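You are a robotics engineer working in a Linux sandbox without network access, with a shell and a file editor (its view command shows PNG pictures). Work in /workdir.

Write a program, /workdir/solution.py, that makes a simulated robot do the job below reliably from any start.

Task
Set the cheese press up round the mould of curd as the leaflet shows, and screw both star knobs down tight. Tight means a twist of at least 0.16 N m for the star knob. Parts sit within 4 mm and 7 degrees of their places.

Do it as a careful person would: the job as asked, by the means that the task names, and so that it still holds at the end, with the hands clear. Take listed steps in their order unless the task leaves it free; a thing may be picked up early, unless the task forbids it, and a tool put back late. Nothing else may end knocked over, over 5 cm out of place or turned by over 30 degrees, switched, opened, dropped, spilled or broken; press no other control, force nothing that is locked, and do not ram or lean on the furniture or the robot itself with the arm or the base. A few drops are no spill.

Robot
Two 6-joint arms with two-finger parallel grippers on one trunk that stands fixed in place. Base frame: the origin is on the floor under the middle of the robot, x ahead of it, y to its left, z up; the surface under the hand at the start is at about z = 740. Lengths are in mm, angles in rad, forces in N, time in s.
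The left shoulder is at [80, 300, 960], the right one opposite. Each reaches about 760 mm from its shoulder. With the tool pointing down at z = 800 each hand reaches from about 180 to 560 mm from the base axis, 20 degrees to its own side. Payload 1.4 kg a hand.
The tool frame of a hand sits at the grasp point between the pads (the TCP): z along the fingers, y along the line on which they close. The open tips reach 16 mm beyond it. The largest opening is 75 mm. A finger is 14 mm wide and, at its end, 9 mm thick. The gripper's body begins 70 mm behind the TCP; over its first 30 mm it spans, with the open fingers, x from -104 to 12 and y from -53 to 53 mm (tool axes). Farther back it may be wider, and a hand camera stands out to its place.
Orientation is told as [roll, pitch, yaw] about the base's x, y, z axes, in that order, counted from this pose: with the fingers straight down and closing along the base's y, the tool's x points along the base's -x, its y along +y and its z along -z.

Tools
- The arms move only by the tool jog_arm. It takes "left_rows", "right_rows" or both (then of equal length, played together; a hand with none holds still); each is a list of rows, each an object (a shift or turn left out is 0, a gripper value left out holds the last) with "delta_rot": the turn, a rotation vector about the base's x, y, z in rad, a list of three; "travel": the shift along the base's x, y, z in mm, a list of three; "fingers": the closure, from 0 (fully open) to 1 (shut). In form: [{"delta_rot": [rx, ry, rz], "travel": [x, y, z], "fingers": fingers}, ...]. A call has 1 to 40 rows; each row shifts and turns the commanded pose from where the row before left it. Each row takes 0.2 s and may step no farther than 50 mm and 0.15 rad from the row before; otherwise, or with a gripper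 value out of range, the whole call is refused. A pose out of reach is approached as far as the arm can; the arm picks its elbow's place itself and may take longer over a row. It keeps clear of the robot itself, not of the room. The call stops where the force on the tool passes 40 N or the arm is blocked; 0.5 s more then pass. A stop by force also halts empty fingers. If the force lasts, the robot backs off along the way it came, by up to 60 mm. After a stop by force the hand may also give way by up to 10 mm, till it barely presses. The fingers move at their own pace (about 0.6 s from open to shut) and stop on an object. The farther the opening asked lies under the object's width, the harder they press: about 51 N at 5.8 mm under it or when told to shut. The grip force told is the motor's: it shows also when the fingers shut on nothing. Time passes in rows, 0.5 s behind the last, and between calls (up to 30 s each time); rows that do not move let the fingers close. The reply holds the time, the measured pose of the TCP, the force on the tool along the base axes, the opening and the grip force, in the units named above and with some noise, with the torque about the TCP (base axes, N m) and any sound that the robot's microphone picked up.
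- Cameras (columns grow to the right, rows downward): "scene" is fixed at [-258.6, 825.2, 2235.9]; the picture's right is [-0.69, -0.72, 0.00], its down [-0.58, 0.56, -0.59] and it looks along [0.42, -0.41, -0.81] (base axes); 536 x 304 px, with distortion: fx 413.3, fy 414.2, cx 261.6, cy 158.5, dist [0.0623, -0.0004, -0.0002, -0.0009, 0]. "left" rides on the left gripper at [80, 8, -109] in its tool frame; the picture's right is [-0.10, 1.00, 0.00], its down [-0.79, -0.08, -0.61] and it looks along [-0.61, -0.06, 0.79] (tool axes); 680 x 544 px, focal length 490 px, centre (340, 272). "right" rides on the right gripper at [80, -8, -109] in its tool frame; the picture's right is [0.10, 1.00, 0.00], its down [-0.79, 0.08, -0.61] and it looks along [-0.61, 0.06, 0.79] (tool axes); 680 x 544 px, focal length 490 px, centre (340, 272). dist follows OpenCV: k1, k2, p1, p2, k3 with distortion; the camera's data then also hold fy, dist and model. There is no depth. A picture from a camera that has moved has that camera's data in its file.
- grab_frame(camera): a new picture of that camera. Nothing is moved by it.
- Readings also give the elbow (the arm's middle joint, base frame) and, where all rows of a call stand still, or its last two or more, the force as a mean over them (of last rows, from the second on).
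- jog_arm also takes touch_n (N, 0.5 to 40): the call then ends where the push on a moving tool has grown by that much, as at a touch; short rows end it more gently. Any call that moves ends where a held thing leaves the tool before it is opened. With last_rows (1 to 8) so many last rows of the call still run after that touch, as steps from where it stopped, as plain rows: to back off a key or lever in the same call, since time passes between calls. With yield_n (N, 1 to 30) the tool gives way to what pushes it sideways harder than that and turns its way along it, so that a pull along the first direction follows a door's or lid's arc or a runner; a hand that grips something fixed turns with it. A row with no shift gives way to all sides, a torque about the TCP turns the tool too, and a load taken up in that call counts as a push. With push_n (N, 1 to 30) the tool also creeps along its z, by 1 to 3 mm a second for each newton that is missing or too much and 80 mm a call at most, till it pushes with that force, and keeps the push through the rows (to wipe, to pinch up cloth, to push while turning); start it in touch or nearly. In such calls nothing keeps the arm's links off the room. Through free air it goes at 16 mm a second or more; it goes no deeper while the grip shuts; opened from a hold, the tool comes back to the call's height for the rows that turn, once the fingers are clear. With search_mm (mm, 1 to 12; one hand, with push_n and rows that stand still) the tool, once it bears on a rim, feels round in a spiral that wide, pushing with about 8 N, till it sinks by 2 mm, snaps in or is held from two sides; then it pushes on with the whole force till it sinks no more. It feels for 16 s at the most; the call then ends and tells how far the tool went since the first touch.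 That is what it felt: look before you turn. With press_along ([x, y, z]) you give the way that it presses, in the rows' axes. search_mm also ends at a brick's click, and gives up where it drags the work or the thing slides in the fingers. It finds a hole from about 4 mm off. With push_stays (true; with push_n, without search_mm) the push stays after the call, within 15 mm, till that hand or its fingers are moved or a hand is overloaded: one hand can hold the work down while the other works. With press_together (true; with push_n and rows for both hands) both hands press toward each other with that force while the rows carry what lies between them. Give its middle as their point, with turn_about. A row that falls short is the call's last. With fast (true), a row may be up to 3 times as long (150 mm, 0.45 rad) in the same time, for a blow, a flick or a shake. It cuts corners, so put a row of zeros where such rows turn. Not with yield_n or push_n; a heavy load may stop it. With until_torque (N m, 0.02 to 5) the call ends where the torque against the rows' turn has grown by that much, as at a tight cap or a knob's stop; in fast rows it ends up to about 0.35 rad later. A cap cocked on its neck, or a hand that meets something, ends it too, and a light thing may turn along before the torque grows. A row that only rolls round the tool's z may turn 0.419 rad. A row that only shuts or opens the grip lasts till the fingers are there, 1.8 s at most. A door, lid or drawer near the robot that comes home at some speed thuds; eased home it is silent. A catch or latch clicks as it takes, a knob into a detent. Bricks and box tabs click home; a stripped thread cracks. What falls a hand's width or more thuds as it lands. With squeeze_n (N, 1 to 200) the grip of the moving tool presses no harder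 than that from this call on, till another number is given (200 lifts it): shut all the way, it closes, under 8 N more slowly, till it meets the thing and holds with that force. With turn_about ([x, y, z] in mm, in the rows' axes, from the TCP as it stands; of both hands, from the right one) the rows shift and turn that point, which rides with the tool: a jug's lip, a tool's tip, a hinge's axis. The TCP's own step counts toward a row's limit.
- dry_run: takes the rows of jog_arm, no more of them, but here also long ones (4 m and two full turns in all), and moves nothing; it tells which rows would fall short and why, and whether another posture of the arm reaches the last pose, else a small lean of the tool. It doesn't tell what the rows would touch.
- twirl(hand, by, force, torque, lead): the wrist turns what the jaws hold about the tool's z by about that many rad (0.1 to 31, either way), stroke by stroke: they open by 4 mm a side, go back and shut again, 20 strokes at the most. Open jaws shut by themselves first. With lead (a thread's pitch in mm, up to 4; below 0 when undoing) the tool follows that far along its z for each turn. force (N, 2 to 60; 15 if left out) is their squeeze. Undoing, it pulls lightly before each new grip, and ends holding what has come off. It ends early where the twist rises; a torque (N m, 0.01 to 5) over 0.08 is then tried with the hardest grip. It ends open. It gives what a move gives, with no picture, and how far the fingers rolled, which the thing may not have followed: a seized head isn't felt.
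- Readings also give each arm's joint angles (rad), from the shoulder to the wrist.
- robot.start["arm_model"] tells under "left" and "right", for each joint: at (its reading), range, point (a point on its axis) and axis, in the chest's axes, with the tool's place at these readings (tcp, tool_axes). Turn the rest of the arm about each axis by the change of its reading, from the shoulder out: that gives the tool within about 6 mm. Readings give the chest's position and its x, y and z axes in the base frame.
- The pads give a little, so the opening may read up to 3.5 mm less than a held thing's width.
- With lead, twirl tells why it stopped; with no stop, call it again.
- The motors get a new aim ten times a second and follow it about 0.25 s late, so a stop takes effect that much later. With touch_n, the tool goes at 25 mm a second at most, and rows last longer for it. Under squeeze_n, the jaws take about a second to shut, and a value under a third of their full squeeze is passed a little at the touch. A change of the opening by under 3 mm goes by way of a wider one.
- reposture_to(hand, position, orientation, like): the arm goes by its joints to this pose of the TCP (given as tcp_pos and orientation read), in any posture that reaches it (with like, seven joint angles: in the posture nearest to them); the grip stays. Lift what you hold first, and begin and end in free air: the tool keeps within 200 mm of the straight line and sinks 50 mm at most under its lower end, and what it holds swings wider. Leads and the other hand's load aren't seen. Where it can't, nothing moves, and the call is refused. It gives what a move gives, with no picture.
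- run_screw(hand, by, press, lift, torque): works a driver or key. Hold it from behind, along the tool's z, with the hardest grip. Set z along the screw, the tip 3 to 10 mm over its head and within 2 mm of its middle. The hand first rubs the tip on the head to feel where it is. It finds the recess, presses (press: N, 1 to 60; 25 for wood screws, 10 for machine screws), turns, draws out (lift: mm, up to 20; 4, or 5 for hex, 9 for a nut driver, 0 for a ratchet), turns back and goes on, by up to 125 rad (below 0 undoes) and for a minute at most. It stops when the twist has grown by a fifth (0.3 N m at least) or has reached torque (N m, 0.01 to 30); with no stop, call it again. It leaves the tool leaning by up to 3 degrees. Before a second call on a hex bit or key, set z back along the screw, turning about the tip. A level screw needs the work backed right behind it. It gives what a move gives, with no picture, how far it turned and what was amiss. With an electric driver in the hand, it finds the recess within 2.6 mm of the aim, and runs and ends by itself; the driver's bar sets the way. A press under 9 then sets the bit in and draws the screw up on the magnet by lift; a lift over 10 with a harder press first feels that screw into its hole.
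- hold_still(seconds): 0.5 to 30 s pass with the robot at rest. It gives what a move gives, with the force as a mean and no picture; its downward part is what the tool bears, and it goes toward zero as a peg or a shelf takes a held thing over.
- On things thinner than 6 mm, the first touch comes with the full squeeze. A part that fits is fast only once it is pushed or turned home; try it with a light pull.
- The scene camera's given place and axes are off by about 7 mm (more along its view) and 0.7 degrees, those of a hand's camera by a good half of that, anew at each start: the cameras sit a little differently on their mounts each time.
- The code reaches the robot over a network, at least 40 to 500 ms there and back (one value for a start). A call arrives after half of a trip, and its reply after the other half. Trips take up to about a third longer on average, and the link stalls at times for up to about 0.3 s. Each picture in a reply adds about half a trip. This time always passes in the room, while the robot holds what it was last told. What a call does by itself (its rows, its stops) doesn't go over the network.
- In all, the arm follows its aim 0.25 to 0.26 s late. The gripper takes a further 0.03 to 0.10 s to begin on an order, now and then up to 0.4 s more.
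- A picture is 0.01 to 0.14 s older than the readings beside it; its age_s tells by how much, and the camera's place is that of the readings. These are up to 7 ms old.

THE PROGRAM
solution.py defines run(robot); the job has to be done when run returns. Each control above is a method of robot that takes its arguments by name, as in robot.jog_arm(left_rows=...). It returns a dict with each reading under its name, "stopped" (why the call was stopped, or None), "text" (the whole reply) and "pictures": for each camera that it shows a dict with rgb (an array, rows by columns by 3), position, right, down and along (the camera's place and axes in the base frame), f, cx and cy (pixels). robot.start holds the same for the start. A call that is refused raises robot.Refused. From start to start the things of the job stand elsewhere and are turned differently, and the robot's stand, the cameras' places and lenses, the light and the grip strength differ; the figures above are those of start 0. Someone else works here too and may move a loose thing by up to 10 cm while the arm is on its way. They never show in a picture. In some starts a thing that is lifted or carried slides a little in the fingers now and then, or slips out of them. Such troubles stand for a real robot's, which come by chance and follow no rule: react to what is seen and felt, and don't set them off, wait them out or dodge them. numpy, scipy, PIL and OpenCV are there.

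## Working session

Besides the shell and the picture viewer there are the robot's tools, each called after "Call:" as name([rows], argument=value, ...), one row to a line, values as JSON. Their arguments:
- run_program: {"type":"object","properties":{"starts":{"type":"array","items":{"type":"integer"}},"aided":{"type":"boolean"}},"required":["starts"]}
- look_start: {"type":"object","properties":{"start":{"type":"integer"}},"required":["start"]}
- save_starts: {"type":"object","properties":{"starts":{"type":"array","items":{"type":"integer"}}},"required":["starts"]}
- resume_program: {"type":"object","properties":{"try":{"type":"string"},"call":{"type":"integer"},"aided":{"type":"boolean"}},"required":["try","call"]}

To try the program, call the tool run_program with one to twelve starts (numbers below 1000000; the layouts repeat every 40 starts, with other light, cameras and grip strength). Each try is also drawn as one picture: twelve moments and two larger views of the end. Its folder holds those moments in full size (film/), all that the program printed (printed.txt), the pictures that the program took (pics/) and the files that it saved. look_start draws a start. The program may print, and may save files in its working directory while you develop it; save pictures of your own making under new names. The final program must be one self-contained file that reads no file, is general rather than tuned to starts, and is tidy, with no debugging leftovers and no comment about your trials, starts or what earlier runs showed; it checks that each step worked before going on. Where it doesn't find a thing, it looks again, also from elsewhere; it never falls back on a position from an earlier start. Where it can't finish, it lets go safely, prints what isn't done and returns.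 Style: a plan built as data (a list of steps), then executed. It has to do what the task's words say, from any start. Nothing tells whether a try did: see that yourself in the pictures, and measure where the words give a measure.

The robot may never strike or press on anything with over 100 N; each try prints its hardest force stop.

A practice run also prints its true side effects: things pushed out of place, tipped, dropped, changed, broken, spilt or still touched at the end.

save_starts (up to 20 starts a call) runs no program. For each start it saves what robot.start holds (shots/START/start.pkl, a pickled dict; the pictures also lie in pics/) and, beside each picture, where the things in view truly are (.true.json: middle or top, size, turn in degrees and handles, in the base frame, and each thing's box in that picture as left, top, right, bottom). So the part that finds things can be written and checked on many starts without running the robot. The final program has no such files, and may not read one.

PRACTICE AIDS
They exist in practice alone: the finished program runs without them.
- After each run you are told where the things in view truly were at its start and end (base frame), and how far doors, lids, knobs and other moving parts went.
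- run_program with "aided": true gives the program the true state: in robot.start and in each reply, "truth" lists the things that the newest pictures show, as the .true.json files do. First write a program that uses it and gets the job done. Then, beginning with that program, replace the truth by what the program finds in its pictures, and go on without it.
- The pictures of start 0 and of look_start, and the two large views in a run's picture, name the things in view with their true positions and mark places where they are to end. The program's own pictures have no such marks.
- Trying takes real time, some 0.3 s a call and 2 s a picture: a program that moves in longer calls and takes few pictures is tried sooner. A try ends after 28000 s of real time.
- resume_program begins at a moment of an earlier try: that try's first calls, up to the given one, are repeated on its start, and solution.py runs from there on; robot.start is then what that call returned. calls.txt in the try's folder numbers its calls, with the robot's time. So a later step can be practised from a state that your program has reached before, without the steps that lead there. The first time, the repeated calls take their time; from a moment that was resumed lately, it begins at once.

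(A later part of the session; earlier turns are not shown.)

```bash
cd /workdir && cat src/g_room.py src/h_plan.py
```

```text
# ---------------------------------------------------------------- keeping clear of things

def finger_balls():
    """Balls (centre and radius) that fill a finger; y counts from its pad."""
    balls = [(x, y, 16, 0) for x in (-7, 7) for y in (0, 9)] + [(-79, 8, -62, 9), (-94, 8, -66, 9)]
    for z, front, thick in ((11.5, -9, 9), (4, -17, 9), (-4, -24, 9), (-13, -31, 9), (-22, -38, 12), (-32, -46, 16),
                            (-44, -56, 20), (-58, -70, 24)):
        r = thick / 2
        balls += [(x, r, z, r) for x in np.linspace(7 - r, front + r, int((7 - front) / thick + 0.9))]
    return np.array(balls, float)


FINGER_BALLS = finger_balls()
PALM_BALLS = np.array([(x, y, -78, 16) for x in (-4, -25, -46, -67, -88) for y in (-37, -13, 13, 37)]
                      + [(-44, 0, z, 36) for z in (-115, -155)] + [(-75, y, -101, 16) for y in (-20, 0, 20)]
                      + [(x, 0, -120, 14) for x in (5, 28, 52)], float)
# The wrist's motors: outward, across and down from the knuckle
WRIST_BALLS = np.array([(0, 0, 0, 40), (0, 0, -WRIST, 42), (56, 0, 0, 35)]
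                       + [(80, 24 * np.cos(a), 24 * np.sin(a), 12) for a in np.arange(8) * np.pi / 4])


def hand_balls(side, opening):
    fingers = [np.c_[points, FINGER_BALLS[:, 3]] for points in both_fingers(FINGER_BALLS[:, :3], opening)]
    camera = [(85, 8 * SIDES[side] + y, -116, 20) for y in (-8, 8)]
    return np.vstack([*fingers, PALM_BALLS, camera])


def part_balls(part):
    """Balls that fill a part roughly."""
    if part is BAR:
        return np.array([(x, y, 9, 9) for x in np.linspace(-97, 97, 14) for y in (-9, 9)])
    r = min(part.height / 2, 11)
    rim = ring(part.radius - r, 0)[::3, :2] if part.radius > 16 else ring(part.radius - r + 0.1, 0)[::2, :2]
    levels = [r] if part is FOLLOWER else np.linspace(r, part.height - r, int(part.height / 20 + 1))
    return np.array([(*at, z, r) for at in rim for z in levels])


TABLE_TOP = Body(Shape([Box((170, -2000, -40), (2000, 2000, 0))], []), upright(0, 0))
STAND = Body(Shape([Box((-300, -425, 790), (165, 425, 865)), Box((-300, -380, 790), (125, 380, 1500))], []), ORIGIN)
UNSEEN = Body(Shape([Box((180, -900, 0), (900, 900, 215))], []), upright(0, 0))
UNSEEN_PARTS = Body(Shape([Box((180, -900, 0), (900, 900, 80))], []), upright(0, 0))
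# In the press's frame: the wall behind it, and what belongs to the neighbouring jobs on either side.
NEIGHBOURS = Shape([Box((280, -2000, 0), (400, 2000, 900)), Box((-400, 450, 0), (300, 900, 50)),
                    Box((-400, -900, 0), (300, -450, 50)), Box((-300, -900, 0), (300, -720, 200)),
                    Box((0, -900, 0), (200, -450, 300), Pose(np.array([40.0, 0, 0]), turn([0, 27 * DEG, 0])))], [])


@dataclass(eq=False)
class Thing:
    """One of the loose parts, and where it was last seen."""
    part: Part
    pose: Pose
    doubt: float = 1.0
    fitted: bool = False

    @property
    def body(self):
        return Body(self.part.shape, self.pose)

    @property
    def bulk(self):
        return Body(KNOB_BULK if self.part is KNOB else self.part.shape, self.pose)


class Room:
    def __init__(self):
        self.press, self.fixtures, self.things = None, [STAND, UNSEEN], []

    def obstacles(self, without=None):
        return self.fixtures + [thing.bulk for thing in self.things if thing is not without]

    def in_sight(self, without=None):
        fixtures = [body for body in self.fixtures if body.shape is PRESS or body.shape is LEAFLET]
        return fixtures + [thing.body for thing in self.things if thing is not without]

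    def loose(self, part):
        return [thing for thing in self.things if thing.part is part and not thing.fitted]

    def assembly(self):
        return [Body(PRESS, self.press)] + [thing.body for thing in self.things if thing.fitted]

    def is_free(self, part, pose):
        """Whether a part could lie there without being inside something larger."""
        larger = [thing for thing in self.things if thing.part.radius >= part.radius]
        gap = gaps(self.fixtures + [thing.bulk for thing in larger], pose.p[None, None] + UP * 3, np.zeros(1))[0]
        return gap > 5 and all(np.linalg.norm(thing.pose.p - pose.p) > 1.5 * part.patch[1] for thing in larger)

    def update(self, view, part):
        """Brings the loose things of one kind up to date with a picture."""
        def doubt_at(pose, others):
            share = share_in_sight(view, Body(part.shape, pose), others)
            distance = np.linalg.norm(pose.p - view.camera.p)
            return distance / 120 / share ** 2 if share > 0.45 and distance < 560 else None

        for thing in self.loose(part):
            others = self.in_sight(thing)
            doubt = doubt_at(thing.pose, others)
            pose = doubt and match_part(view, part, thing.pose, others, min(4 + 1.5 * thing.doubt, 12))
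            if pose and (doubt < 1.3 * thing.doubt or np.linalg.norm(pose.p - thing.pose.p) > 2 * doubt):
                thing.pose, thing.doubt = pose, doubt
            elif doubt and not pose and doubt < 4:
                self.things.remove(thing)
        for spot in colour_spots(view, part, self.in_sight()):
            doubt = self.is_free(part, spot) and doubt_at(spot, self.in_sight())
            pose = doubt and match_part(view, part, spot, self.in_sight())
            if pose and self.is_free(part, pose):
                self.things.append(Thing(part, pose, doubt))


def gaps(bodies, centres, radii):
    """For each set of balls, the least gap to the bodies, up to 40."""
    least = np.full(centres.shape[:2], 40.0)
    for body in bodies:
        near = np.linalg.norm(centres - body.pose.p, axis=-1) - radii < body.shape.reach + 40
        if near.any():
            least[near] = np.minimum(least[near], body.distance(centres[near]) - np.broadcast_to(radii, near.shape)[near])
    return least.min(1)


def slack(model, tool):
    """How far an arm's joints stay from their ends at a pose; negative where it is out of reach."""
    q = model.joints(tool)
    return min((q - JOINT_LOW).min(), (JOINT_HIGH - q).min(), q[2] + model.errors[2] - ELBOW_ZERO - 0.2)


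def arm_balls(model, tool):
    shoulder, elbow, wrist, knuckle = forward(model.side, model.joints(tool) + model.errors[:6])[1] + model.shift
    down, across = (knuckle - wrist) / WRIST, unit((elbow + knuckle - 2 * shoulder)[[1, 0, 2]] * [-1, 1, 0])
    centres = knuckle + WRIST_BALLS[:, :3] @ [np.cross(down, across), across, down]
    return np.vstack([np.c_[centres, WRIST_BALLS[:, 3]], np.r_[0.3 * elbow + 0.7 * wrist, 40]])


def clearance(model, poses, balls, bodies):
    """For each tool pose, the gap that the arm and the balls riding on the tool leave to the bodies."""
    placed = np.array([np.vstack([np.c_[pose.world(balls[:, :3]), balls[:, 3]], arm_balls(model, pose)])
                       for pose in poses])
    return gaps(bodies, placed[..., :3], placed[0, :, 3])


# ---------------------------------------------------------------- choosing grips and ways

PAD = np.array([-1.0, 0.0, 7.0])  # the middle of the pads' ends, in the tool's frame
TILTS = np.array([-30, -15, 0, 15, 25, 35, 42, 47, 53, 60, 68, 76]) * DEG
BACK_OFF, HOVER = 50.0, 12.0


def wide_open(part):
    return min(part.width + 24, 75)


def just_open(part):
    return part.width + 10


def grip_pose(spot, tilt):
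    axes = tool_axes(0, tilt)
    return Pose(np.array(spot) - axes @ PAD, axes)


def spun(pose, angle):
    return Pose(pose.p, pose.R @ yawed(angle))


def spins(part, for_pick):
    """The turns of a part about its own axis that make no difference."""
    step = part.period if part is BAR or (part is KNOB and for_pick) else 10 * DEG
    return np.arange(0, 2 * np.pi - 1e-6, step)


def ways_out(tool):
    """The moves that take open fingers off a part: back along them, slantwise, or straight up."""
    return [-tool.R[:, 2] * BACK_OFF, unit(UP - tool.R[:, 2]) * BACK_OFF, UP * BACK_OFF]


@dataclass
class Option:
    """A pose at which a hand can take or leave a part."""
    cost: float
    tool: Pose
    way_out: np.ndarray


def with_load(balls, part, held):
    """The hand's balls and those of a part at its pose in the tool's frame."""
    load = part_balls(part)
    return np.vstack([balls, np.c_[held.world(load[:, :3]), load[:, 3]]])


def exit_gap(model, tool, balls, obstacles):
    """The gap on the best straight way from a pose into the open."""
    ways = [UP * 180] + [UP * 40 + 150 * way for way in (np.cross(UP, tool.R[:, 1]), np.array([-1, 0, 0]))]
    return max((clearance(model, tool.way_to(tool.shifted(way), 16, 1), balls, obstacles).min()
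                for way in ways if slack(model, tool.shifted(way)) > 0), default=0)


def best_option(model, room, thing, resting, grip, rise, taking):
    """The cheapest way to have a part in this grip at a resting pose and rise above it; None if there is none."""
    part, obstacles, found = thing.part, room.obstacles(thing), []
    balls = hand_balls(model.side, wide_open(part) if taking else just_open(part))
    for spin in spins(part, taking):
        tool = spun(resting, spin) @ grip
        ease = slack(model, tool)
        ease = min(ease, slack(model, tool.shifted(UP * rise))) if ease > 0 else ease
        if ease > 0:
            q = model.joints(tool)
            found.append((6 * max(0.25 - ease, 0) + 0.5 * abs(q[4] - np.pi / 2) + 0.1 * abs(q[5]), spin, tool))
    best = None
    for strain, spin, tool in sorted(found, key=lambda entry: entry[0]):
        if best and best.cost <= strain:
            break
        own = [TABLE_TOP, Body(part.shape, resting if taking else spun(resting, spin))]
        gap = clearance(model, [tool.shifted(UP * z) for z in np.linspace(0, rise, 3)], balls, obstacles).min()
        if gap > 3 and not taking:
            loaded = with_load(balls, part, grip.inverse())
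            gap = min(gap, exit_gap(model, tool.shifted(UP * rise), loaded, obstacles))
        for k, way in enumerate(ways_out(tool) if gap > 3 else []):
            poses = [tool.shifted(way * share) for share in (0, 0.33, 0.66, 1)]
            if slack(model, poses[-1]) > 0 and clearance(model, poses, balls, own).min() > 0.5:
                least = min(gap, clearance(model, poses[1:], balls, obstacles).min())
                cost = strain + 0.2 * k + 0.2 * max(14 - least, 0)
                if least > 3 and (not best or cost < best.cost):
                    best = Option(cost, tool, way)
    return best


@dataclass
class Carry:
    """One hand takes a part in one grip and leaves it somewhere else."""
    cost: float
    side: str
    grip: Pose
    take: Option
    leave: Option


class Stop:
    """A pose at which a part rests; works out on demand how each grip can take or leave it there."""

    def __init__(self, models, room, thing, resting, rise):
        self.resting, self.rise = resting, rise
        self.option = lru_cache(None)(lambda side, spot, tilt, taking: best_option(
            models[side], room, thing, resting, grip_pose(spot, tilt), rise, taking))


def best_carry(part, source, goal):
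    best = None
    for side, spot, tilt in product(SIDES, part.grips, TILTS):
        take = source.option(side, spot, tilt, True)
        leave = take and goal.option(side, spot, tilt, False)
        if leave:
            cost = take.cost + leave.cost + 0.6 * abs(tilt - 20 * DEG) + 0.01 * abs(spot[0])
            if not best or cost < best.cost:
                best = Carry(cost, side, grip_pose(spot, tilt), take, leave)
    return best


def free_spots(room, thing, goal):
    """Resting poses where a part can be set down between two grips, the handiest first."""
    if thing.part is BAR:
        return [upright(*goal.p, yaw) for yaw in np.arange(-45, 46, 15) * DEG]
    places = room.press.world(list(product(np.arange(-160, 61, 20), np.arange(-360, 361, 20), [0])))
    gap = gaps(room.obstacles(thing), places[:, None] + UP * 12, np.array([thing.part.radius + 10]))
    side = 1 if goal.p[1] + thing.pose.p[1] > 0 or thing.part.radius > 25 else -1
    handy = np.array([400, 250 * side if thing.part.radius > 25 else 0, TABLE])
    score = np.linalg.norm(places - handy, axis=1) - 4 * gap + np.where(gap < 10, np.inf, 0)
    spots = []
    while len(spots) < 8 and np.isfinite(score.min()):
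        spots.append(upright(*places[score.argmin()]))
        score[np.linalg.norm(places - spots[-1].p, axis=1) < 50] = np.inf
    return spots


def plan_carry(models, room, thing, goal, rise):
    """The next carry that brings a part toward its goal, and where it ends; both None if there is no way."""
    source, end = Stop(models, room, thing, thing.pose, 25), Stop(models, room, thing, goal, rise)
    direct = best_carry(thing.part, source, end)
    cost, best = (direct.cost, (direct, goal)) if direct else (np.inf, (None, None))
    for spot in free_spots(room, thing, goal):
        if cost < 4:
            break
        between = Stop(models, room, thing, spot, 20)
        first = best_carry(thing.part, source, between)
        second = first and best_carry(thing.part, between, end)
        if second and max(first.cost, second.cost) + 1.5 < cost:
            cost, best = max(first.cost, second.cost) + 1.5, (first, spot)
    return best


def corners_round(model, end):
    """Poses above and behind one end of a way, turned as it is or facing away from the shoulder."""
    inward = unit((arm_base(model.side) - end.p) * [1, 1, 0])
    backs = [0 * UP] + [way * far for way in (np.cross(UP, end.R[:, 1]), np.array([-1, 0, 0])) for far in (75, 150)]
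    facing = wrap(heading(-inward) - heading(end.R[:, 1]) + np.pi / 2)
    places = [end.shifted(UP * up + back) for up in (0, 40, 110, 180) for back in backs]
    return places[1:] + [place.swung(facing, place.p) for place in places]


def corners_between(start, goal, count):
    """Poses strewn round the way between two poses, leaning as these do."""
    chance, between = np.random.default_rng(count), start.way_to(goal, 10, 0.06)
    low, high = np.minimum(start.p, goal.p) - [220, 100, 0], np.maximum(start.p, goal.p) + [30, 100, 240]
    return [Pose(chance.uniform(low, high), yawed(chance.uniform(-0.8, 0.8)) @ between[k].R)
            for k in chance.integers(len(between), size=count)]


def shortest_way(nodes, passable):
    """The nodes on a short way from the first to the second; steps are only tested when a way needs them."""
    places, axes = np.array([node.p for node in nodes]), np.array([node.R.ravel() for node in nodes])
    angles = np.arccos(np.clip((axes @ axes.T - 1) / 2, -1, 1))
    length, passed = 25 + np.linalg.norm(places[:, None] - places, axis=2) + 80 * angles, set()
    for _ in range(600):
        total, before = dijkstra(length.T, indices=1, return_predecessors=True)
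        if not np.isfinite(total[0]):
            break
        way = [0]
        while way[-1] != 1:
            way.append(before[way[-1]])
        for a, b in zip(way, way[1:]):
            poses = [] if (a, b) in passed else nodes[a].way_to(nodes[b], 10, 0.06)
            if poses and not (passable(poses[len(poses) // 6::len(poses) // 3 + 1]) and passable(poses)):
                length[a, b] = length[b, a] = np.inf
                length[[a, b]] += 8
                break
            passed.add((a, b))
        else:
            return [nodes[k] for k in way[1:]]
    return None


def route(model, start, goal, balls, bodies):
    """Corners of a way between two tool poses that keeps the balls clear of the bodies; None if there is none."""
    end_gaps = np.minimum(clearance(model, [start, goal], balls, bodies) - 1.5, 16)
    least_slack = min(0, slack(model, start), slack(model, goal)) - 0.02

    def passable(poses):
        margins = [min(16, *(gap + 0.1 * np.linalg.norm(pose.p - end.p) for gap, end in zip(end_gaps, (start, goal))))
                   for pose in poses]
        return (all(slack(model, pose) > least_slack for pose in poses)
                and all(clearance(model, poses, balls, bodies) > margins))

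    if passable(start.way_to(goal, 10, 0.06)):
        return [goal]
    for count in (60, 400):
        corners = corners_round(model, start) + corners_round(model, goal) + corners_between(start, goal, count)
        way = shortest_way([start, goal] + [corner for corner in corners if passable([corner])], passable)
        if way:
            return way
    return None


def viewpoints(model, room, point, yaw, tilt, distance, roll, without):
    """Tool poses from which the hand's camera sees a point below the fingertips, the nearest to the wish first."""
    balls, found = hand_balls(model.side, 75), []
    gaze = np.array([-np.sin(0.37), 0, np.cos(0.37)])
    for swing, lean_by, farther in product(np.arange(-60, 61, 15), (-30, -20, -10, 0, 10, 20, 30), (0, 40, 90, 150)):
        axes = tool_axes(yaw + swing * DEG, tilt + lean_by * DEG, roll)
        tool = Pose(point - axes @ (gaze * (distance + farther) + model.mount.p), axes)
        found.append((abs(swing) + 1.5 * abs(lean_by) + 0.3 * farther, tool))
    for _, tool in sorted(found, key=lambda entry: entry[0]):
        eye = (tool @ model.mount).p
        if (slack(model, tool) > 0.08 and clearance(model, [tool], balls, room.obstacles() + [TABLE_TOP])[0] > 22
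                and not any(body.hides(eye, point[None])[0] for body in room.in_sight(without))):
            yield tool
```

```bash
cd /workdir && cat src/i_hand.py src/j_job.py
```

```text
# ---------------------------------------------------------------- one arm

class Hand:
    """An arm with its gripper and camera. Its poses are those that the tool truly has."""

    def __init__(self, robot, side, room):
        self.robot, self.side, self.room = robot, side, room
        self.note(robot.start)
        self.model = ArmModel(side, self.joints)
        self.grey = table_grey(robot.start["pictures"][side]["rgb"])
        self.load = self.held = None  # the thing in the grip, and its pose in the tool's frame
        self.rest = Pose(np.array([330, 390 * SIDES[side], 1010.0]), tool_axes(0, 20 * DEG))

    def note(self, reply):
        axes = Rotation.from_euler("xyz", reply[self.side + "_orientation"]).as_matrix() @ FINGERS_DOWN
        self.reading = Pose(np.array(reply[self.side + "_tcp_pos"], float), axes)
        self.joints, self.opening = joints_for(self.side, self.reading), reply[self.side + "_gripper_width"]

    @property
    def pose(self):
        return self.model.true_tool(self.joints)

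    def view_of(self, picture):
        return View(picture, self.model, self.joints, self.opening, self.grey)

    def look(self):
        return self.view_of(self.robot.grab_frame(camera=self.side)["pictures"][self.side])

    def jog(self, rows, **options):
        """Plays rows; returns why they were stopped, if they were."""
        for first in range(0, len(rows), 40):
            reply = self.robot.jog_arm(**{self.side + "_rows": rows[first:first + 40]}, **options)
            self.note(reply)
            if reply["stopped"]:
                return reply["stopped"]
        return None

    def rows(self, corners, step, angle_step, since=None):
        """Rows through the corners. They count from where the tool is, which makes up for its lag, or from since."""
        def aim(pose):
            return forward(self.side, self.model.joints(pose))[0]

        rows, here = [], since or self.pose
        for corner in corners:
            aims = [aim(pose) for pose in [here, *here.way_to(corner, step, angle_step)]]
            rows += [{"travel": (b.p - a.p).tolist(), "delta_rot": rotvec(b.R @ a.R.T).tolist()}
                     for a, b in zip(aims, aims[1:])] + [{}]
            here = corner
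        return rows

    def push(self, *corners, step=30, angle_step=0.11, since=None, opening=None, **options):
        """Moves through the corners; returns why it stopped early, if it did."""
        rows = self.rows(corners, step, angle_step, since)
        if opening is not None:
            rows[0]["fingers"] = 1 - opening / 75
        return self.jog(rows, **options)

    def move(self, *corners, **options):
        """Moves through free air."""
        stopped = self.push(*corners, **options)
        if not stopped and np.linalg.norm(corners[-1].p - self.pose.p) > 7:
            stopped = self.push(corners[-1], touch_n=12)
        if stopped or np.linalg.norm(corners[-1].p - self.pose.p) > 9:
            raise Trouble(f"the {self.side} hand was stopped: {stopped or 'something is in its way'}")

    def settle(self, pose, within=0.8):
        for _ in range(3):
            if np.linalg.norm(pose.p - self.pose.p) > within:
                self.move(pose)

    def open_to(self, opening, **options):
        return self.jog([{"fingers": 1 - opening / 75}, {}], **options)

    def travel(self, goal, opening=None):
        """Takes the hand and its load to a pose by a way that touches nothing."""
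        balls = hand_balls(self.side, self.opening)
        if self.load:
            balls = with_load(balls, self.load.part, self.held)
        corners = route(self.model, self.pose, goal, balls, self.room.obstacles(self.load) + [TABLE_TOP])
        if not corners:
            raise Trouble(f"the {self.side} hand has no clear way")
        self.move(*corners, step=25 if self.load else 38)
        if opening is not None and abs(opening - self.opening) > 1:
            self.open_to(opening)

    def look_at(self, point, yaw, tilt, distance, roll=0.0, without=None):
        """A view of a point, as near as may be from the wished direction; None if the arm has none."""
        for tool in islice(viewpoints(self.model, self.room, point, yaw, tilt, distance, roll, without), 3):
            try:
                self.travel(tool, 75)
                return self.look()
            except Trouble:
                continue
        return None

    def park(self):
        if np.linalg.norm(self.pose.p - self.rest.p) > 30:
            self.travel(self.rest)


# ---------------------------------------------------------------- the job

@dataclass
class Step:
    """One part goes to its place, given in the press's frame."""
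    part: Part
    seat: float  # the height of its underside when it is home
    entry: float  # the height from which on it is guided
    at: tuple = (0, 0)
    on: Part = None  # the part that it is centred on, if that is not the press itself
    yaw: float = 0.0

    def __str__(self):
        return self.part.name + {0: "", 1: " on the left rod", -1: " on the right rod"}[np.sign(self.at[1])]


PLAN = [
    Step(TRAY, seat=22, entry=36),
    Step(MOULD, seat=27, entry=45, on=TRAY),
    Step(FOLLOWER, seat=78, entry=105, on=MOULD),
    Step(BLOCK, seat=102, entry=124, on=FOLLOWER),
    Step(BAR, seat=144, entry=ROD_TOP, yaw=90 * DEG),
    *[Step(SPRING, seat=162, entry=ROD_TOP, at=at) for at in RODS],
    *[Step(COLLAR, seat=194, entry=ROD_TOP, at=at) for at in RODS],
    *[Step(KNOB, seat=207, entry=ROD_TOP, at=at) for at in RODS],
]
PARTS = (MOULD, TRAY, BAR, FOLLOWER, BLOCK, KNOB, COLLAR, SPRING)
# Heading toward the robot's middle, tilt and roll (all in degrees), and distance
PRESS_VIEWS = [(35, 20, 0, 420), (0, 20, 0, 380), (65, 10, 0, 360), (35, 35, 20, 350), (20, 5, -25, 350),
               (70, 30, -15, 400), (50, 25, 10, 470)]
# Points of the table in the press's frame, y toward the hand's own side
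SURVEY = [(-60, 200), (110, 230), (110, 360), (-70, 360), (-150, 40)]


def tool_for(hand, near, goal):
    """The tool pose, turned about like near, that holds the load upright at goal."""
    axes = near.R @ hand.held.R
    yaw = heading(turn(np.cross(axes[:, 2], UP)) @ axes[:, 0])
    if hand.load.part is BAR:
        yaw += wrap(heading(goal.R[:, 0]) - yaw, np.pi)
    return Pose(goal.p, yawed(yaw)) @ hand.held.inverse()


class Job:
    def __init__(self, robot):
        self.robot, self.room = robot, Room()
        self.hands = {side: Hand(robot, side, self.room) for side in SIDES}
        self.models = {side: hand.model for side, hand in self.hands.items()}

    def use(self, side):
        """The hand of one side, with the other one out of its way."""
        for hand in self.hands.values():
            if hand.side != side:
                hand.park()
        return self.hands[side]

    # ---- finding things

    def get_bearings(self):
        """Finds the press and the leaflet, and calibrates both arms on the press."""
        room, models, sightings = self.room, list(self.models.values()), []
        first_views = {side: hand.view_of(self.robot.start["pictures"][side]) for side, hand in self.hands.items()}
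        for hand in self.hands.values():
            hand.move(Pose(hand.pose.p + UP * 115, tool_axes(heading(-hand.pose.R[:, 0]), 18 * DEG)))
        for side in SIDES:
            hand, count = self.use(side), 0
            fingers = [sight_fingers(first_views[side])]
            for yaw, tilt, roll, distance in PRESS_VIEWS:
                middle = room.press.p if room.press else np.array([480, 0, TABLE])
                view = count < 5 and hand.look_at(middle + UP * 22, -SIDES[side] * yaw * DEG, tilt * DEG, distance,
                                                  SIDES[side] * roll * DEG)
                if view:
                    fingers += [sight_fingers(view)] if sum(map(bool, fingers)) < 2 else []
                    view.place()
                    rough = find_board(view) or room.press
                    seen = rough and sight_press(view, rough)
                    if seen:
                        sightings, count = sightings + [seen] + [found for found in fingers if found
                                                                 and found not in sightings], count + 1
                        room.press, misses = calibrate(models, sightings, room.press or rough)
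            if count < 3 or not any(fingers):
                raise Trouble(f"the {side} camera did not find the press and its own fingers")
        room.press = calibrate(models, [seen for seen, miss in zip(sightings, misses) if miss < 3.5], room.press)[0]
        views = [seen.view for seen in sightings if seen.of_press]
        for view in views:
            view.place()
        frontal = sorted(views, key=lambda view: -view.camera.R[0, 2])[:3]
        room.fixtures = [STAND, Body(PRESS, room.press), Body(NEIGHBOURS, room.press),
                         Body(LEAFLET, find_leaflet(frontal, room.press))]
        for view in views[::2]:
            self.scan(view)

    def missing(self, part):
        return sum(step.part is part for step in PLAN) - sum(thing.part is part for thing in self.room.things)

    def scan(self, view):
        for part in PARTS:
            if self.missing(part) > 0 or self.room.loose(part):
                self.room.update(view, part)

    def survey(self, done=lambda: False, swing=0.0):
        """Looks over the table on both sides of the press, from above all that may stand there."""
        for side in sorted(SIDES, key=lambda side: -np.linalg.norm(self.hands[side].pose.p - self.hands[side].rest.p)):
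            for x, y in SURVEY:
                if not done():
                    point = self.room.press.world([x, y * SIDES[side], 20])
                    self.room.fixtures.append(UNSEEN_PARTS)
                    try:
                        view = self.use(side).look_at(point, heading(point - arm_base(side)) + swing, 5 * DEG, 330)
                    finally:
                        self.room.fixtures.pop()
                    if view:
                        self.scan(view)

    def find(self, step):
        """The loose thing for a step, freshly measured from close by."""
        place = self.room.press.world([*step.at, 0])
        for attempt in range(4):
            if not self.room.loose(step.part):
                self.survey(lambda: self.room.loose(step.part), (0, 40, -40, 0)[attempt] * DEG)
            if self.room.loose(step.part):
                thing = min(self.room.loose(step.part),
                            key=lambda thing: thing.doubt * 20 - np.sign(step.at[1]) * thing.pose.p[1])
                side = "left" if thing.pose.p[1] + 0.3 * place[1] > 0 else "right"
                view = self.use(side).look_at(thing.pose.p + UP * step.part.height / 2,
                                              heading(thing.pose.p - arm_base(side)), 5 * DEG,
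                                              220 + step.part.radius, without=thing)
                if view:
                    self.scan(view)
                if thing in self.room.things:
                    return thing
        raise Trouble(f"no {step.part.name} was found")

    # ---- handling things

    def take(self, hand, thing, option):
        """Grips a thing and lifts it clear of the table."""
        part, on_part = thing.part, thing.pose.inverse() @ option.tool
        hand.travel(option.tool.shifted(option.way_out), wide_open(part))
        for doubt in (7, 3):
            pose = match_part(hand.look().between_fingers(), part, thing.pose, self.room.in_sight(thing), doubt)
            if not pose or np.linalg.norm(pose.p - thing.pose.p) > 9:
                hand.move(option.tool.shifted(option.way_out))
                raise Trouble(f"the {part.name} is not where it was")
            thing.pose = pose
            tool = Pose((pose @ on_part).p, yawed(heading(pose.R[:, 0])) @ on_part.R)
            if np.linalg.norm(tool.p - hand.pose.p) > 20:
                hand.move(tool.shifted(0.7 * option.way_out), tool, step=10)
            hand.settle(tool, 1.2)
        hand.open_to(0)
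        if abs(hand.opening - part.width) > 5:
            hand.open_to(wide_open(part))
            hand.move(option.tool.shifted(option.way_out))
            raise Trouble(f"the fingers missed the {part.name}")
        hand.load, hand.held = thing, hand.pose.inverse() @ thing.pose
        hand.push(hand.pose.shifted(UP * 27), step=10)
        self.sight_load(hand, hand.look().between_fingers())

    def sight_load(self, hand, view):
        """Measures how the load sits in the fingers."""
        body, others = Body(hand.load.part.shape, view.tool @ hand.held), self.room.in_sight(hand.load)
        frame = Pose(view.tool.world(PAD), view.tool.R)
        match = fit_widely(view, body, np.array([4, 1, 4, 0.03, 0.06, 0.03]), others, frame)
        if match.score > 0.4:
            hand.held = view.tool.inverse() @ match.pose

    def sight_assembly(self, hand, view):
        """How the press appears to be moved in a view, which is how far the arm's model is off there."""
        load = [Body(hand.load.part.shape, view.tool @ hand.held)] if hand.load else []
        match = fit(view, Body(Group(self.room.assembly()), ORIGIN), [1.5, 1.5, 1.5, 0.005, 0.005, 0.005], load,
                    view.camera, blurs=(6, 4, 2.5, 1.5, 1, 1))
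        return match.pose if match.score > 0.35 else ORIGIN

    def put(self, hand, goal, rise, option):
        """Lines the load up over goal, lowers it by rise and lets go."""
        hand.travel(tool_for(hand, option.tool, goal).shifted(UP * (rise + HOVER)))
        for height in (6, 3):
            view = hand.look().between_fingers()
            self.sight_load(hand, view)
            tool = tool_for(hand, option.tool, self.sight_assembly(hand, view) @ goal)
            hand.move(tool.shifted(UP * (rise + height)))
        hand.move(tool.shifted(UP * (rise + 1)))
        hand.push(tool.shifted(-UP * 16), step=4, touch_n=8)
        thing, hand.load = hand.load, None
        thing.pose = hand.pose @ hand.held
        hand.open_to(just_open(thing.part))
        hand.move(hand.pose.shifted(option.way_out), step=12)

    def confirm(self, hand, thing):
        view = hand.look().between_fingers()
        match = fit(view, thing.body, [3, 3, 3, 0.03, 0.03, 0.03 if thing.part.period else 1e-3], self.room.in_sight(thing))
        thing.fitted = True
        thing.pose = self.sight_assembly(hand, view).inverse() @ match.pose

    def goal_of(self, step):
        goal = self.room.press @ upright(*step.at, step.seat, step.yaw)
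        for thing in self.room.things:
            if thing.fitted and thing.part is step.on:
                goal.p[:2] = thing.pose.p[:2]
        return goal

    def do(self, step):
        goal, rise = self.goal_of(step), step.entry - step.seat
        for _ in range(4):
            thing = self.find(step)
            carry, end = plan_carry(self.models, self.room, thing, goal, rise + HOVER)
            if not carry:
                raise Trouble(f"no hand can bring the {step.part.name} to its place")
            hand = self.use(carry.side)
            try:
                self.take(hand, thing, carry.take)
            except Trouble:
                continue
            up = rise if end is goal else 8
            option = best_option(hand.model, self.room, thing, end, hand.held.inverse(), up + HOVER, False)
            self.put(hand, end, up, option or carry.leave)
            if end is goal:
                self.confirm(hand, thing)
                thing.fitted = True
                return


def run(robot):
    job = Job(robot)
    job.get_bearings()
    job.survey()
    for step in PLAN:
        job.do(step)
```

```bash
cd /workdir && cat dev/mk.py dev/suffix.py dev/ov.py dev/rp.py dev/u14.py dev/lays.py; ls dev runs
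```

```text
"""mk.py [stop=N] [resume=runs/xxx/stateK.pkl] [exp=file] [final]"""
import sys,glob,pickle
a=dict(x.split('=') if '=' in x else (x,1) for x in sys.argv[1:])
s=''.join(open(f).read() for f in sorted(glob.glob('/workdir/src/*.py')))
if 'final' not in a:
    r=open(a['resume'],'rb').read() if 'resume' in a else None
    s+=f"\nSTOP={a.get('stop',99)}\nRESUME={r!r}\n"+open('/workdir/dev/suffix.py').read()+(open(a['exp']).read() if 'exp' in a else '')
    if r: print('resume at call',pickle.loads(r)['n'])
compile(s,'solution.py','exec');open(a.get('out','/workdir/solution.py'),'w').write(s)


# ================= development only
import pickle, time, traceback, os
np.set_printoptions(linewidth=200, suppress=True, precision=1)
TAP = None
class Tap:
    def __init__(s, robot, n=0):
        s.r, s.start, s.Refused, s.n, s.log = robot, robot.start, robot.Refused, n, [('start', {}, robot.start)]
    def __getattr__(s, name):
        def call(**kw):
            r = getattr(s.r, name)(**kw); s.n += 1; s.log.append((name, kw, r)); s.last = r
            return r
        return call
LINES = []
def say(*a):
    LINES.append(f'[{TAP.n}] ' + ' '.join(str(x) for x in a))
def ps(p): return f"{p.p.round(1)} y{heading(p.R[:,0])/DEG:.1f} l{lean(p.R)/DEG:.1f}"
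def draw(v, bodies, crop=340, pad=30, gamma=.7):
    img = (255*(v.rgb[:, :, ::-1]/255.)**gamma).astype(np.uint8)
    U = [v.outline(b, o)[1] for b, o in bodies]; o = np.zeros(2); z = 0.5
    if crop and U and len(U[0]):
        lo, hi = U[0].min(0), U[0].max(0); r = int((hi-lo).max()/2+pad); o = ((lo+hi)/2-r).round(); z = crop/(2*r)
        img = cv2.warpAffine(img, np.array([[1, 0, -o[0]], [0, 1, -o[1]]]), (2*r, 2*r))
    img = cv2.resize(img, None, fx=z, fy=z, interpolation=cv2.INTER_CUBIC if z > 1 else cv2.INTER_AREA)
    for k, uu in enumerate(U):
        for u in uu: cv2.circle(img, tuple((((u-o+.5)*z-.5)*16).round().astype(int).tolist()), 12, [(0, 0, 255), (0, 200, 0), (255, 0, 255)][min(k, 2)], -1, cv2.LINE_AA, 4)
    return img[::-1, ::-1].copy()
def shot(v, tag, bodies, **kw):
    os.makedirs('ov', exist_ok=True); cv2.imwrite(f'ov/{TAP.n:03d}_{tag}.png', draw(v, bodies, **kw))
def patch(owner, name):
    def deco(f):
        old = owner[name] if isinstance(owner, dict) else getattr(owner, name)
        new = lambda *a, **k: f(old, *a, **k)
        if isinstance(owner, dict): owner[name] = new
        else: setattr(owner, name, new)
    return deco
@patch(View, '__init__')
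def _(old, s, pic, *a): old(s, pic, *a); s.rgb = pic['rgb']
@patch(Hand, 'push')
def _(old, s, *c, **k):
    r = old(s, *c, **k); d = TAP.last
    say('  mv', s.side[0], len(c), c[-1].p.round(0), 'err', s.pose.p-c[-1].p, rotvec(s.pose.R@c[-1].R.T)/DEG, 'F', d[s.side+'_wrist_force'], 'w', s.opening, (r or '')[:75], 'OUT' if 'out of reach' in d['text'] else '')
    return r
@patch(Hand, 'open_to')
def _(old, s, o, **k):
    r = old(s, o, **k); say('  open', s.side[0], o, '->', s.opening, TAP.last[s.side+'_finger_force'], r or ''); return r
LASTFIT = []
@patch(globals(), 'fit')
def _(old, *a, **k):
    m = old(*a, **k); LASTFIT.append(m); del LASTFIT[:-30]; return m
@patch(globals(), 'match_part')
def _(old, v, part, rough, others, *a):
    LASTFIT.clear(); p = old(v, part, rough, others, *a)
    if v.in_front:
        b = max(LASTFIT, key=lambda m: m.score)
        say(' match', part.name, p and ps(p), 'shift', b.pose.p-rough.p, f'{b.score:.2f} {colour_fill(v,part,b.pose):.2f}'); shot(v, 'match', [(Body(part.shape, p or b.pose), others)])
    return p
@patch(globals(), 'plan_carry')
def _(old, m, room, th, goal, rise):
    t0 = time.time(); c, e = old(m, room, th, goal, rise)
    say('plan', th.part.name, ps(th.pose), c and f"{c.side} tilt {np.arctan2(c.grip.R[0,2],-c.grip.R[2,2])/DEG:.0f} cost {c.cost:.1f} yaw {heading(c.take.tool.R[:,1])/DEG-90:.0f}>{heading(c.leave.tool.R[:,1])/DEG-90:.0f}", 'direct' if e is goal else e and ps(e), f'{time.time()-t0:.0f}s')
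    return c, e
@patch(Job, 'put')
def _(old, s, hand, goal, rise, o):
    say('put', ps(goal), f'cost {o.cost:.1f} yaw {heading(o.tool.R[:,1])/DEG-90:.0f} out', o.way_out); return old(s, hand, goal, rise, o)
@patch(Job, 'sight_load')
def _(old, s, hand, v, *a):
    LASTFIT.clear(); h = hand.held; r = old(s, hand, v, *a)
    say(' load', 'shift', hand.held.p-h.p, 'turn', rotvec(hand.held.R@h.R.T)/DEG, f'{max(m.score for m in LASTFIT):.2f}')
    shot(v, 'load', [(Body(hand.load.part.shape, v.tool@hand.held), s.room.in_sight(hand.load))]); return r
@patch(Job, 'sight_assembly')
def _(old, s, hand, v, *a):
    LASTFIT.clear(); r = old(s, hand, v, *a); m = LASTFIT[-1]
    say(' assembly', r.world(v.tool.p)-v.tool.p, f'{m.score:.2f} n{m.samples}')
    load = [Body(hand.load.part.shape, v.tool@hand.held)] if hand.load else []
    shot(v, 'assembly', [(Body(Group(s.room.assembly()), r), load)]+[(b, []) for b in load], crop=560, pad=60); return r
@patch(Job, 'confirm')
def _(old, s, hand, th, *a):
    p = th.pose
    try: return old(s, hand, th, *a)
    finally: say('confirm', th.part.name, 'left', ps(s.room.press.inverse()@p), 'seen', ps(s.room.press.inverse()@th.pose))
@patch(Job, 'scan')
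def _(old, s, v):
    t0 = time.time(); was = {t: t.pose for t in s.room.things}; old(s, v)
    say(' scan', f'{time.time()-t0:.0f}s', ' '.join(f"{'' if t in was else '+'}{t.part.name.split()[-1][:4]}({t.pose.p[0]:.0f},{t.pose.p[1]:.0f})~{t.doubt:.0f}" for t in s.room.things if was.get(t) is not t.pose), *[f'-{t.part.name}' for t in was if t not in s.room.things])
    shot(v, 'scan', [(t.body, s.room.in_sight(t)) for t in s.room.things], crop=0)
@patch(Trouble, '__init__')
def _(old, s, *a): old(s, *a); say('TROUBLE', *a)
def pk(p): return p and (p.p, p.R)
def unpk(t): return t and Pose(*t)
def keep(job, k):
    r = job.room
    pickle.dump(dict(n=TAP.n, k=k, press=pk(r.press), leaf=pk(r.fixtures[3].pose), things=[(t.part.name, pk(t.pose), t.doubt, t.fitted) for t in r.things],
        hands={sd: (h.model.first_joints, h.model.errors, h.grey) for sd, h in job.hands.items()}, reply={a: b for a, b in next((e[2] for e in TAP.log[::-1] if 'left_tcp_pos' in e[2])).items() if a != 'pictures'}), open(f'state{k}.pkl', 'wb'))
    say('STATE', k)
def restore(robot, st):
    class R: start = dict(st['reply'], pictures={sd: dict(rgb=np.full((8, 8, 3), 150)) for sd in SIDES})
    job = Job(R); job.robot = robot; r = job.room; r.press = unpk(st['press'])
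    r.fixtures = [STAND, Body(PRESS, r.press), Body(NEIGHBOURS, r.press), Body(LEAFLET, unpk(st['leaf']))]
    r.things = [Thing([p for p in PARTS if p.name == n][0], unpk(p), d, f) for n, p, d, f in st['things']]
    for sd, h in job.hands.items():
        h.robot = robot; h.model.first_joints, e, h.grey = st['hands'][sd]; h.model.set_errors(e)
    robot.log[0] = ('start', {}, st['reply'])
    return job
@patch(Job, 'do')
def _(old, s, step):
    k = [i for i, x in enumerate(PLAN) if x is step][0]
    keep(s, k)
    if k >= STOP: raise KeyboardInterrupt
    return old(s, step)
real_run = run
def run(robot):
    global TAP
    st = RESUME and pickle.loads(RESUME)
    TAP = Tap(robot, st['n'] if st else 0); t0 = time.process_time()
    try:
        if st:
            job = restore(TAP, st)
            if 'experiment' in globals(): experiment(job)
            else:
                for step in PLAN[st['k']:]: job.do(step)
        else: real_run(TAP)
    except KeyboardInterrupt: pass
    except BaseException: say(traceback.format_exc()); print(traceback.format_exc()[-300:])
    open('lines.txt', 'w').write('\n'.join(LINES)+'\n')
    pickle.dump([(a, b, dict(c, pictures={k: {x: y for x, y in p.items() if x != 'rgb'} for k, p in (c.get('pictures') or {}).items()})) for a, b, c in TAP.log], open('log.pkl', 'wb'))
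    print('calls', TAP.n, 'cpu', round(time.process_time()-t0), 'troubles', [l for l in LINES if 'TROUBLE' in l])
import sys,glob;sys.path.insert(0,'/workdir/dev')
from mont import mont
import os,re
d=sys.argv[1];d=d if '/' in d else sorted(glob.glob(f'/workdir/runs/{d}*'))[-1]
lo,hi=(int(sys.argv[3]),int(sys.argv[4])) if len(sys.argv)>4 else (0,9999)
F=[f for f in sorted(glob.glob(d+'/ov/*.png')) if re.search(sys.argv[2],os.path.basename(f)) and lo<=int(os.path.basename(f).split('_')[0])<=hi]
import cv2
I=[cv2.imread(f) for f in F];S=int(sys.argv[5]) if len(sys.argv)>5 else 380
I=[cv2.resize(i,None,fx=S/i.shape[1],fy=S/i.shape[1],interpolation=cv2.INTER_AREA if S<i.shape[1] else cv2.INTER_CUBIC) for i in I]
mont(I,min(len(I),1560//S),'/workdir/dev/m1.png',1,[os.path.basename(f)[:-4] for f in F]);print(len(F))
"""offline access to a run: from rp import *; R=Run('008'); R.view(53)"""
from fin import *
from PIL import Image
class Run:
    def __init__(s,d):
        s.d=d if '/' in d else sorted(glob.glob(f'/workdir/runs/{d}*'))[-1];s.L=pickle.load(open(s.d+'/log.pkl','rb'))
        S=[pickle.load(open(f,'rb')) for f in glob.glob(s.d+'/state*.pkl')];g={}
        exec([l for l in open(s.d+'/solution.py') if l.startswith('RESUME=')][0],g);s.n0=0
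        if g['RESUME']: S.append(pickle.loads(g['RESUME']));s.n0=S[-1]['n']
        s.S=S=sorted(S,key=lambda x:x['n'])
        own=[i+s.n0 for i,e in enumerate(s.L) if e[0]=='grab_frame'];F=sorted(glob.glob(s.d+'/pics/*.png'),key=lambda f:int(f.split('/')[-1].split('_')[0]))
        s.files=dict(zip(own[::-1],F[::-1]));s.M={};s.grey={}
        if S:
            st=S[0]
            for sd,(q,e,g) in st['hands'].items(): s.M[sd]=ArmModel(sd,q);s.M[sd].set_errors(e);s.grey[sd]=g
            s.press=Pose(*st['press'])
    def room(s,n):
        st=[x for x in s.S if x['n']<=n][-1];r=Room();r.press=s.press
        r.fixtures=[STAND,Body(PRESS,r.press),Body(NEIGHBOURS,r.press),Body(LEAFLET,Pose(*st['leaf']))]
        r.things=[Thing([p for p in PARTS if p.name==nm][0],Pose(*p),d,f) for nm,p,d,f in st['things']];return r
    def reply(s,n): return next(e[2] for e in s.L[n-s.n0::-1] if 'left_tcp_pos' in e[2])
    def joints(s,n,sd): return joints_for(sd,reading(s.reply(n),sd))
    def view(s,n):
        e=s.L[n-s.n0];sd=e[1]['camera'];r=s.reply(n);pic=dict(e[2]['pictures'][sd],rgb=np.array(Image.open(s.files[n]).convert('RGB')))
        v=View(pic,s.M[sd],s.joints(n,sd),r[sd+'_gripper_width'],s.grey[sd]);v.rgb=pic['rgb'];return v
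def ps(p): return f"{p.p.round(1)} y{heading(p.R[:,0])/DEG:.1f} l{lean(p.R)/DEG:.1f}"
from fin import *
exec(open('dev/lays.py').read())
STEPS=[(TRAY,0,19.5,34),(MOULD,0,23.5,43),(FOLLOWER,0,74.5,102),(BLOCK,0,100,121),(BAR,0,142,210)]+[(p,y,s,210) for p,s in((SPRING,160),(COLLAR,192),(KNOB,205)) for y in(88,-88)]
M={s:ArmModel(s,np.array([0,.473,1.623,1.049,1.57,0])) for s in SIDES}
for k in map(int,sys.argv[1:]):
    room=layout(k);out=[];t0=time.time()
    for part,y,seat,entry in STEPS:
        goal=room.press@upright(0,y,seat,np.pi/2 if part is BAR else 0);c=[t for t in room.things if t.part is part and not t.fitted]
        if not c: continue
        th=max(c,key=lambda t:t.pose.p[1]);s=part.name.split()[-1][:4]
        for it in range(3):
            ca,end=plan_carry(M,room,th,goal,entry+HOVER-seat)
            if not ca: s+=' FAIL';break
            b=hand_balls(ca.side,part.width);pb=part_balls(part);b=np.vstack([b,np.c_[ca.grip.local(pb[:,:3]),pb[:,3]]])
            r=route(M[ca.side],ca.take.tool.shifted(UP*25),ca.leave.tool.shifted(UP*(entry+HOVER-seat if end is goal else 20)),b,room.obstacles(th)+[TABLE_TOP])
            s+=f" {ca.side[0]}{np.arctan2(ca.grip.R[0,2],-ca.grip.R[2,2])/DEG:.0f}/{ca.cost:.1f}"+('' if r else ' NOROUTE');th.pose=ca.leave.tool@ca.grip.inverse()
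            if end is goal:break
        th.pose=goal;th.fitted=True;out.append(s)
    print(k,room.press.p[:2],' | '.join(out),round(time.time()-t0),flush=True)
import json
KIND=dict(tray=TRAY,mould=MOULD,follower=FOLLOWER,block=BLOCK,bar=BAR,spring=SPRING,collar=COLLAR,knob=KNOB)
def layout(k):
    T={}
    for f in glob.glob(f'/workdir/shots/{k}/**/*.true.json',recursive=True):
        d=json.load(open(f));d=d if isinstance(d,list) else d.get('things',d)
        for t in d: T[(t['name'],tuple(t['centre']))]=t
    N={t['name']:t for t in T.values()}
    for n,o in (('cream spout',(-127,-565)),('linen tray',(-166,657)),('separator leaflet',(143,-675))):
        if n in N: c=np.array(N[n]['centre'][:2])-o
    room=Room();room.press=upright(*c);lf=N.get('press leaflet',dict(centre=c+[190,-150],yaw=-90))
    room.fixtures=[STAND,Body(PRESS,room.press),Body(NEIGHBOURS,room.press),Body(LEAFLET,upright(*lf['centre'][:2],yaw=(lf['yaw']+90)*DEG)@upright(-96.5,0,0)@LEAFLET_LEAN)]
    room.things=[Thing(KIND[t['name'].split()[-1]],upright(*t['centre'][:2],yaw=t['yaw']*DEG)) for t in T.values() if t['name'].split()[-1] in KIND and t['name'] not in('linen tray','tap block')]
    return room
dev:
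armx.py
ba.pkl
cal17.pkl
cal23.pkl
e1.py
e2.py
e3.py
fin.py
kin.py
lay.py
lay2.py
lays.py
lib.py
m1.png
m17.png
m2.png
m23.png
m3.png
mk.py
mont.py
o.txt
o1.txt
o2.txt
obs.pkl
ov.py
pnp.pkl
rp.py
shp.py
st.pkl
suffix.py
t1.py
t10.py
t11.py
t12.py
t13.py
t14.py
t15.py
t16.py
t2.py
t3.py
t4.py
t5.py
t6.py
t7.py
t8.py
t9.py
u1.py
u10.py
u11.py
u12.py
u13.py
u14.py
u2.py
u3.py
u4.py
u5.py
u6.py
u7.py
u8.py
u9.py
v1.py
v2.py
v3.py
v4.py
v5.py
v6.py
vis.py
w1.py
w2.py
w3.py
w4.py
w5.py
w6.py
w7.py
x1.py

runs:
002_start1
004_start1
005_start6
006_start1
006_start3
007_start17
007_start23
008_start17
009_start17
010_start17
011_start17
```

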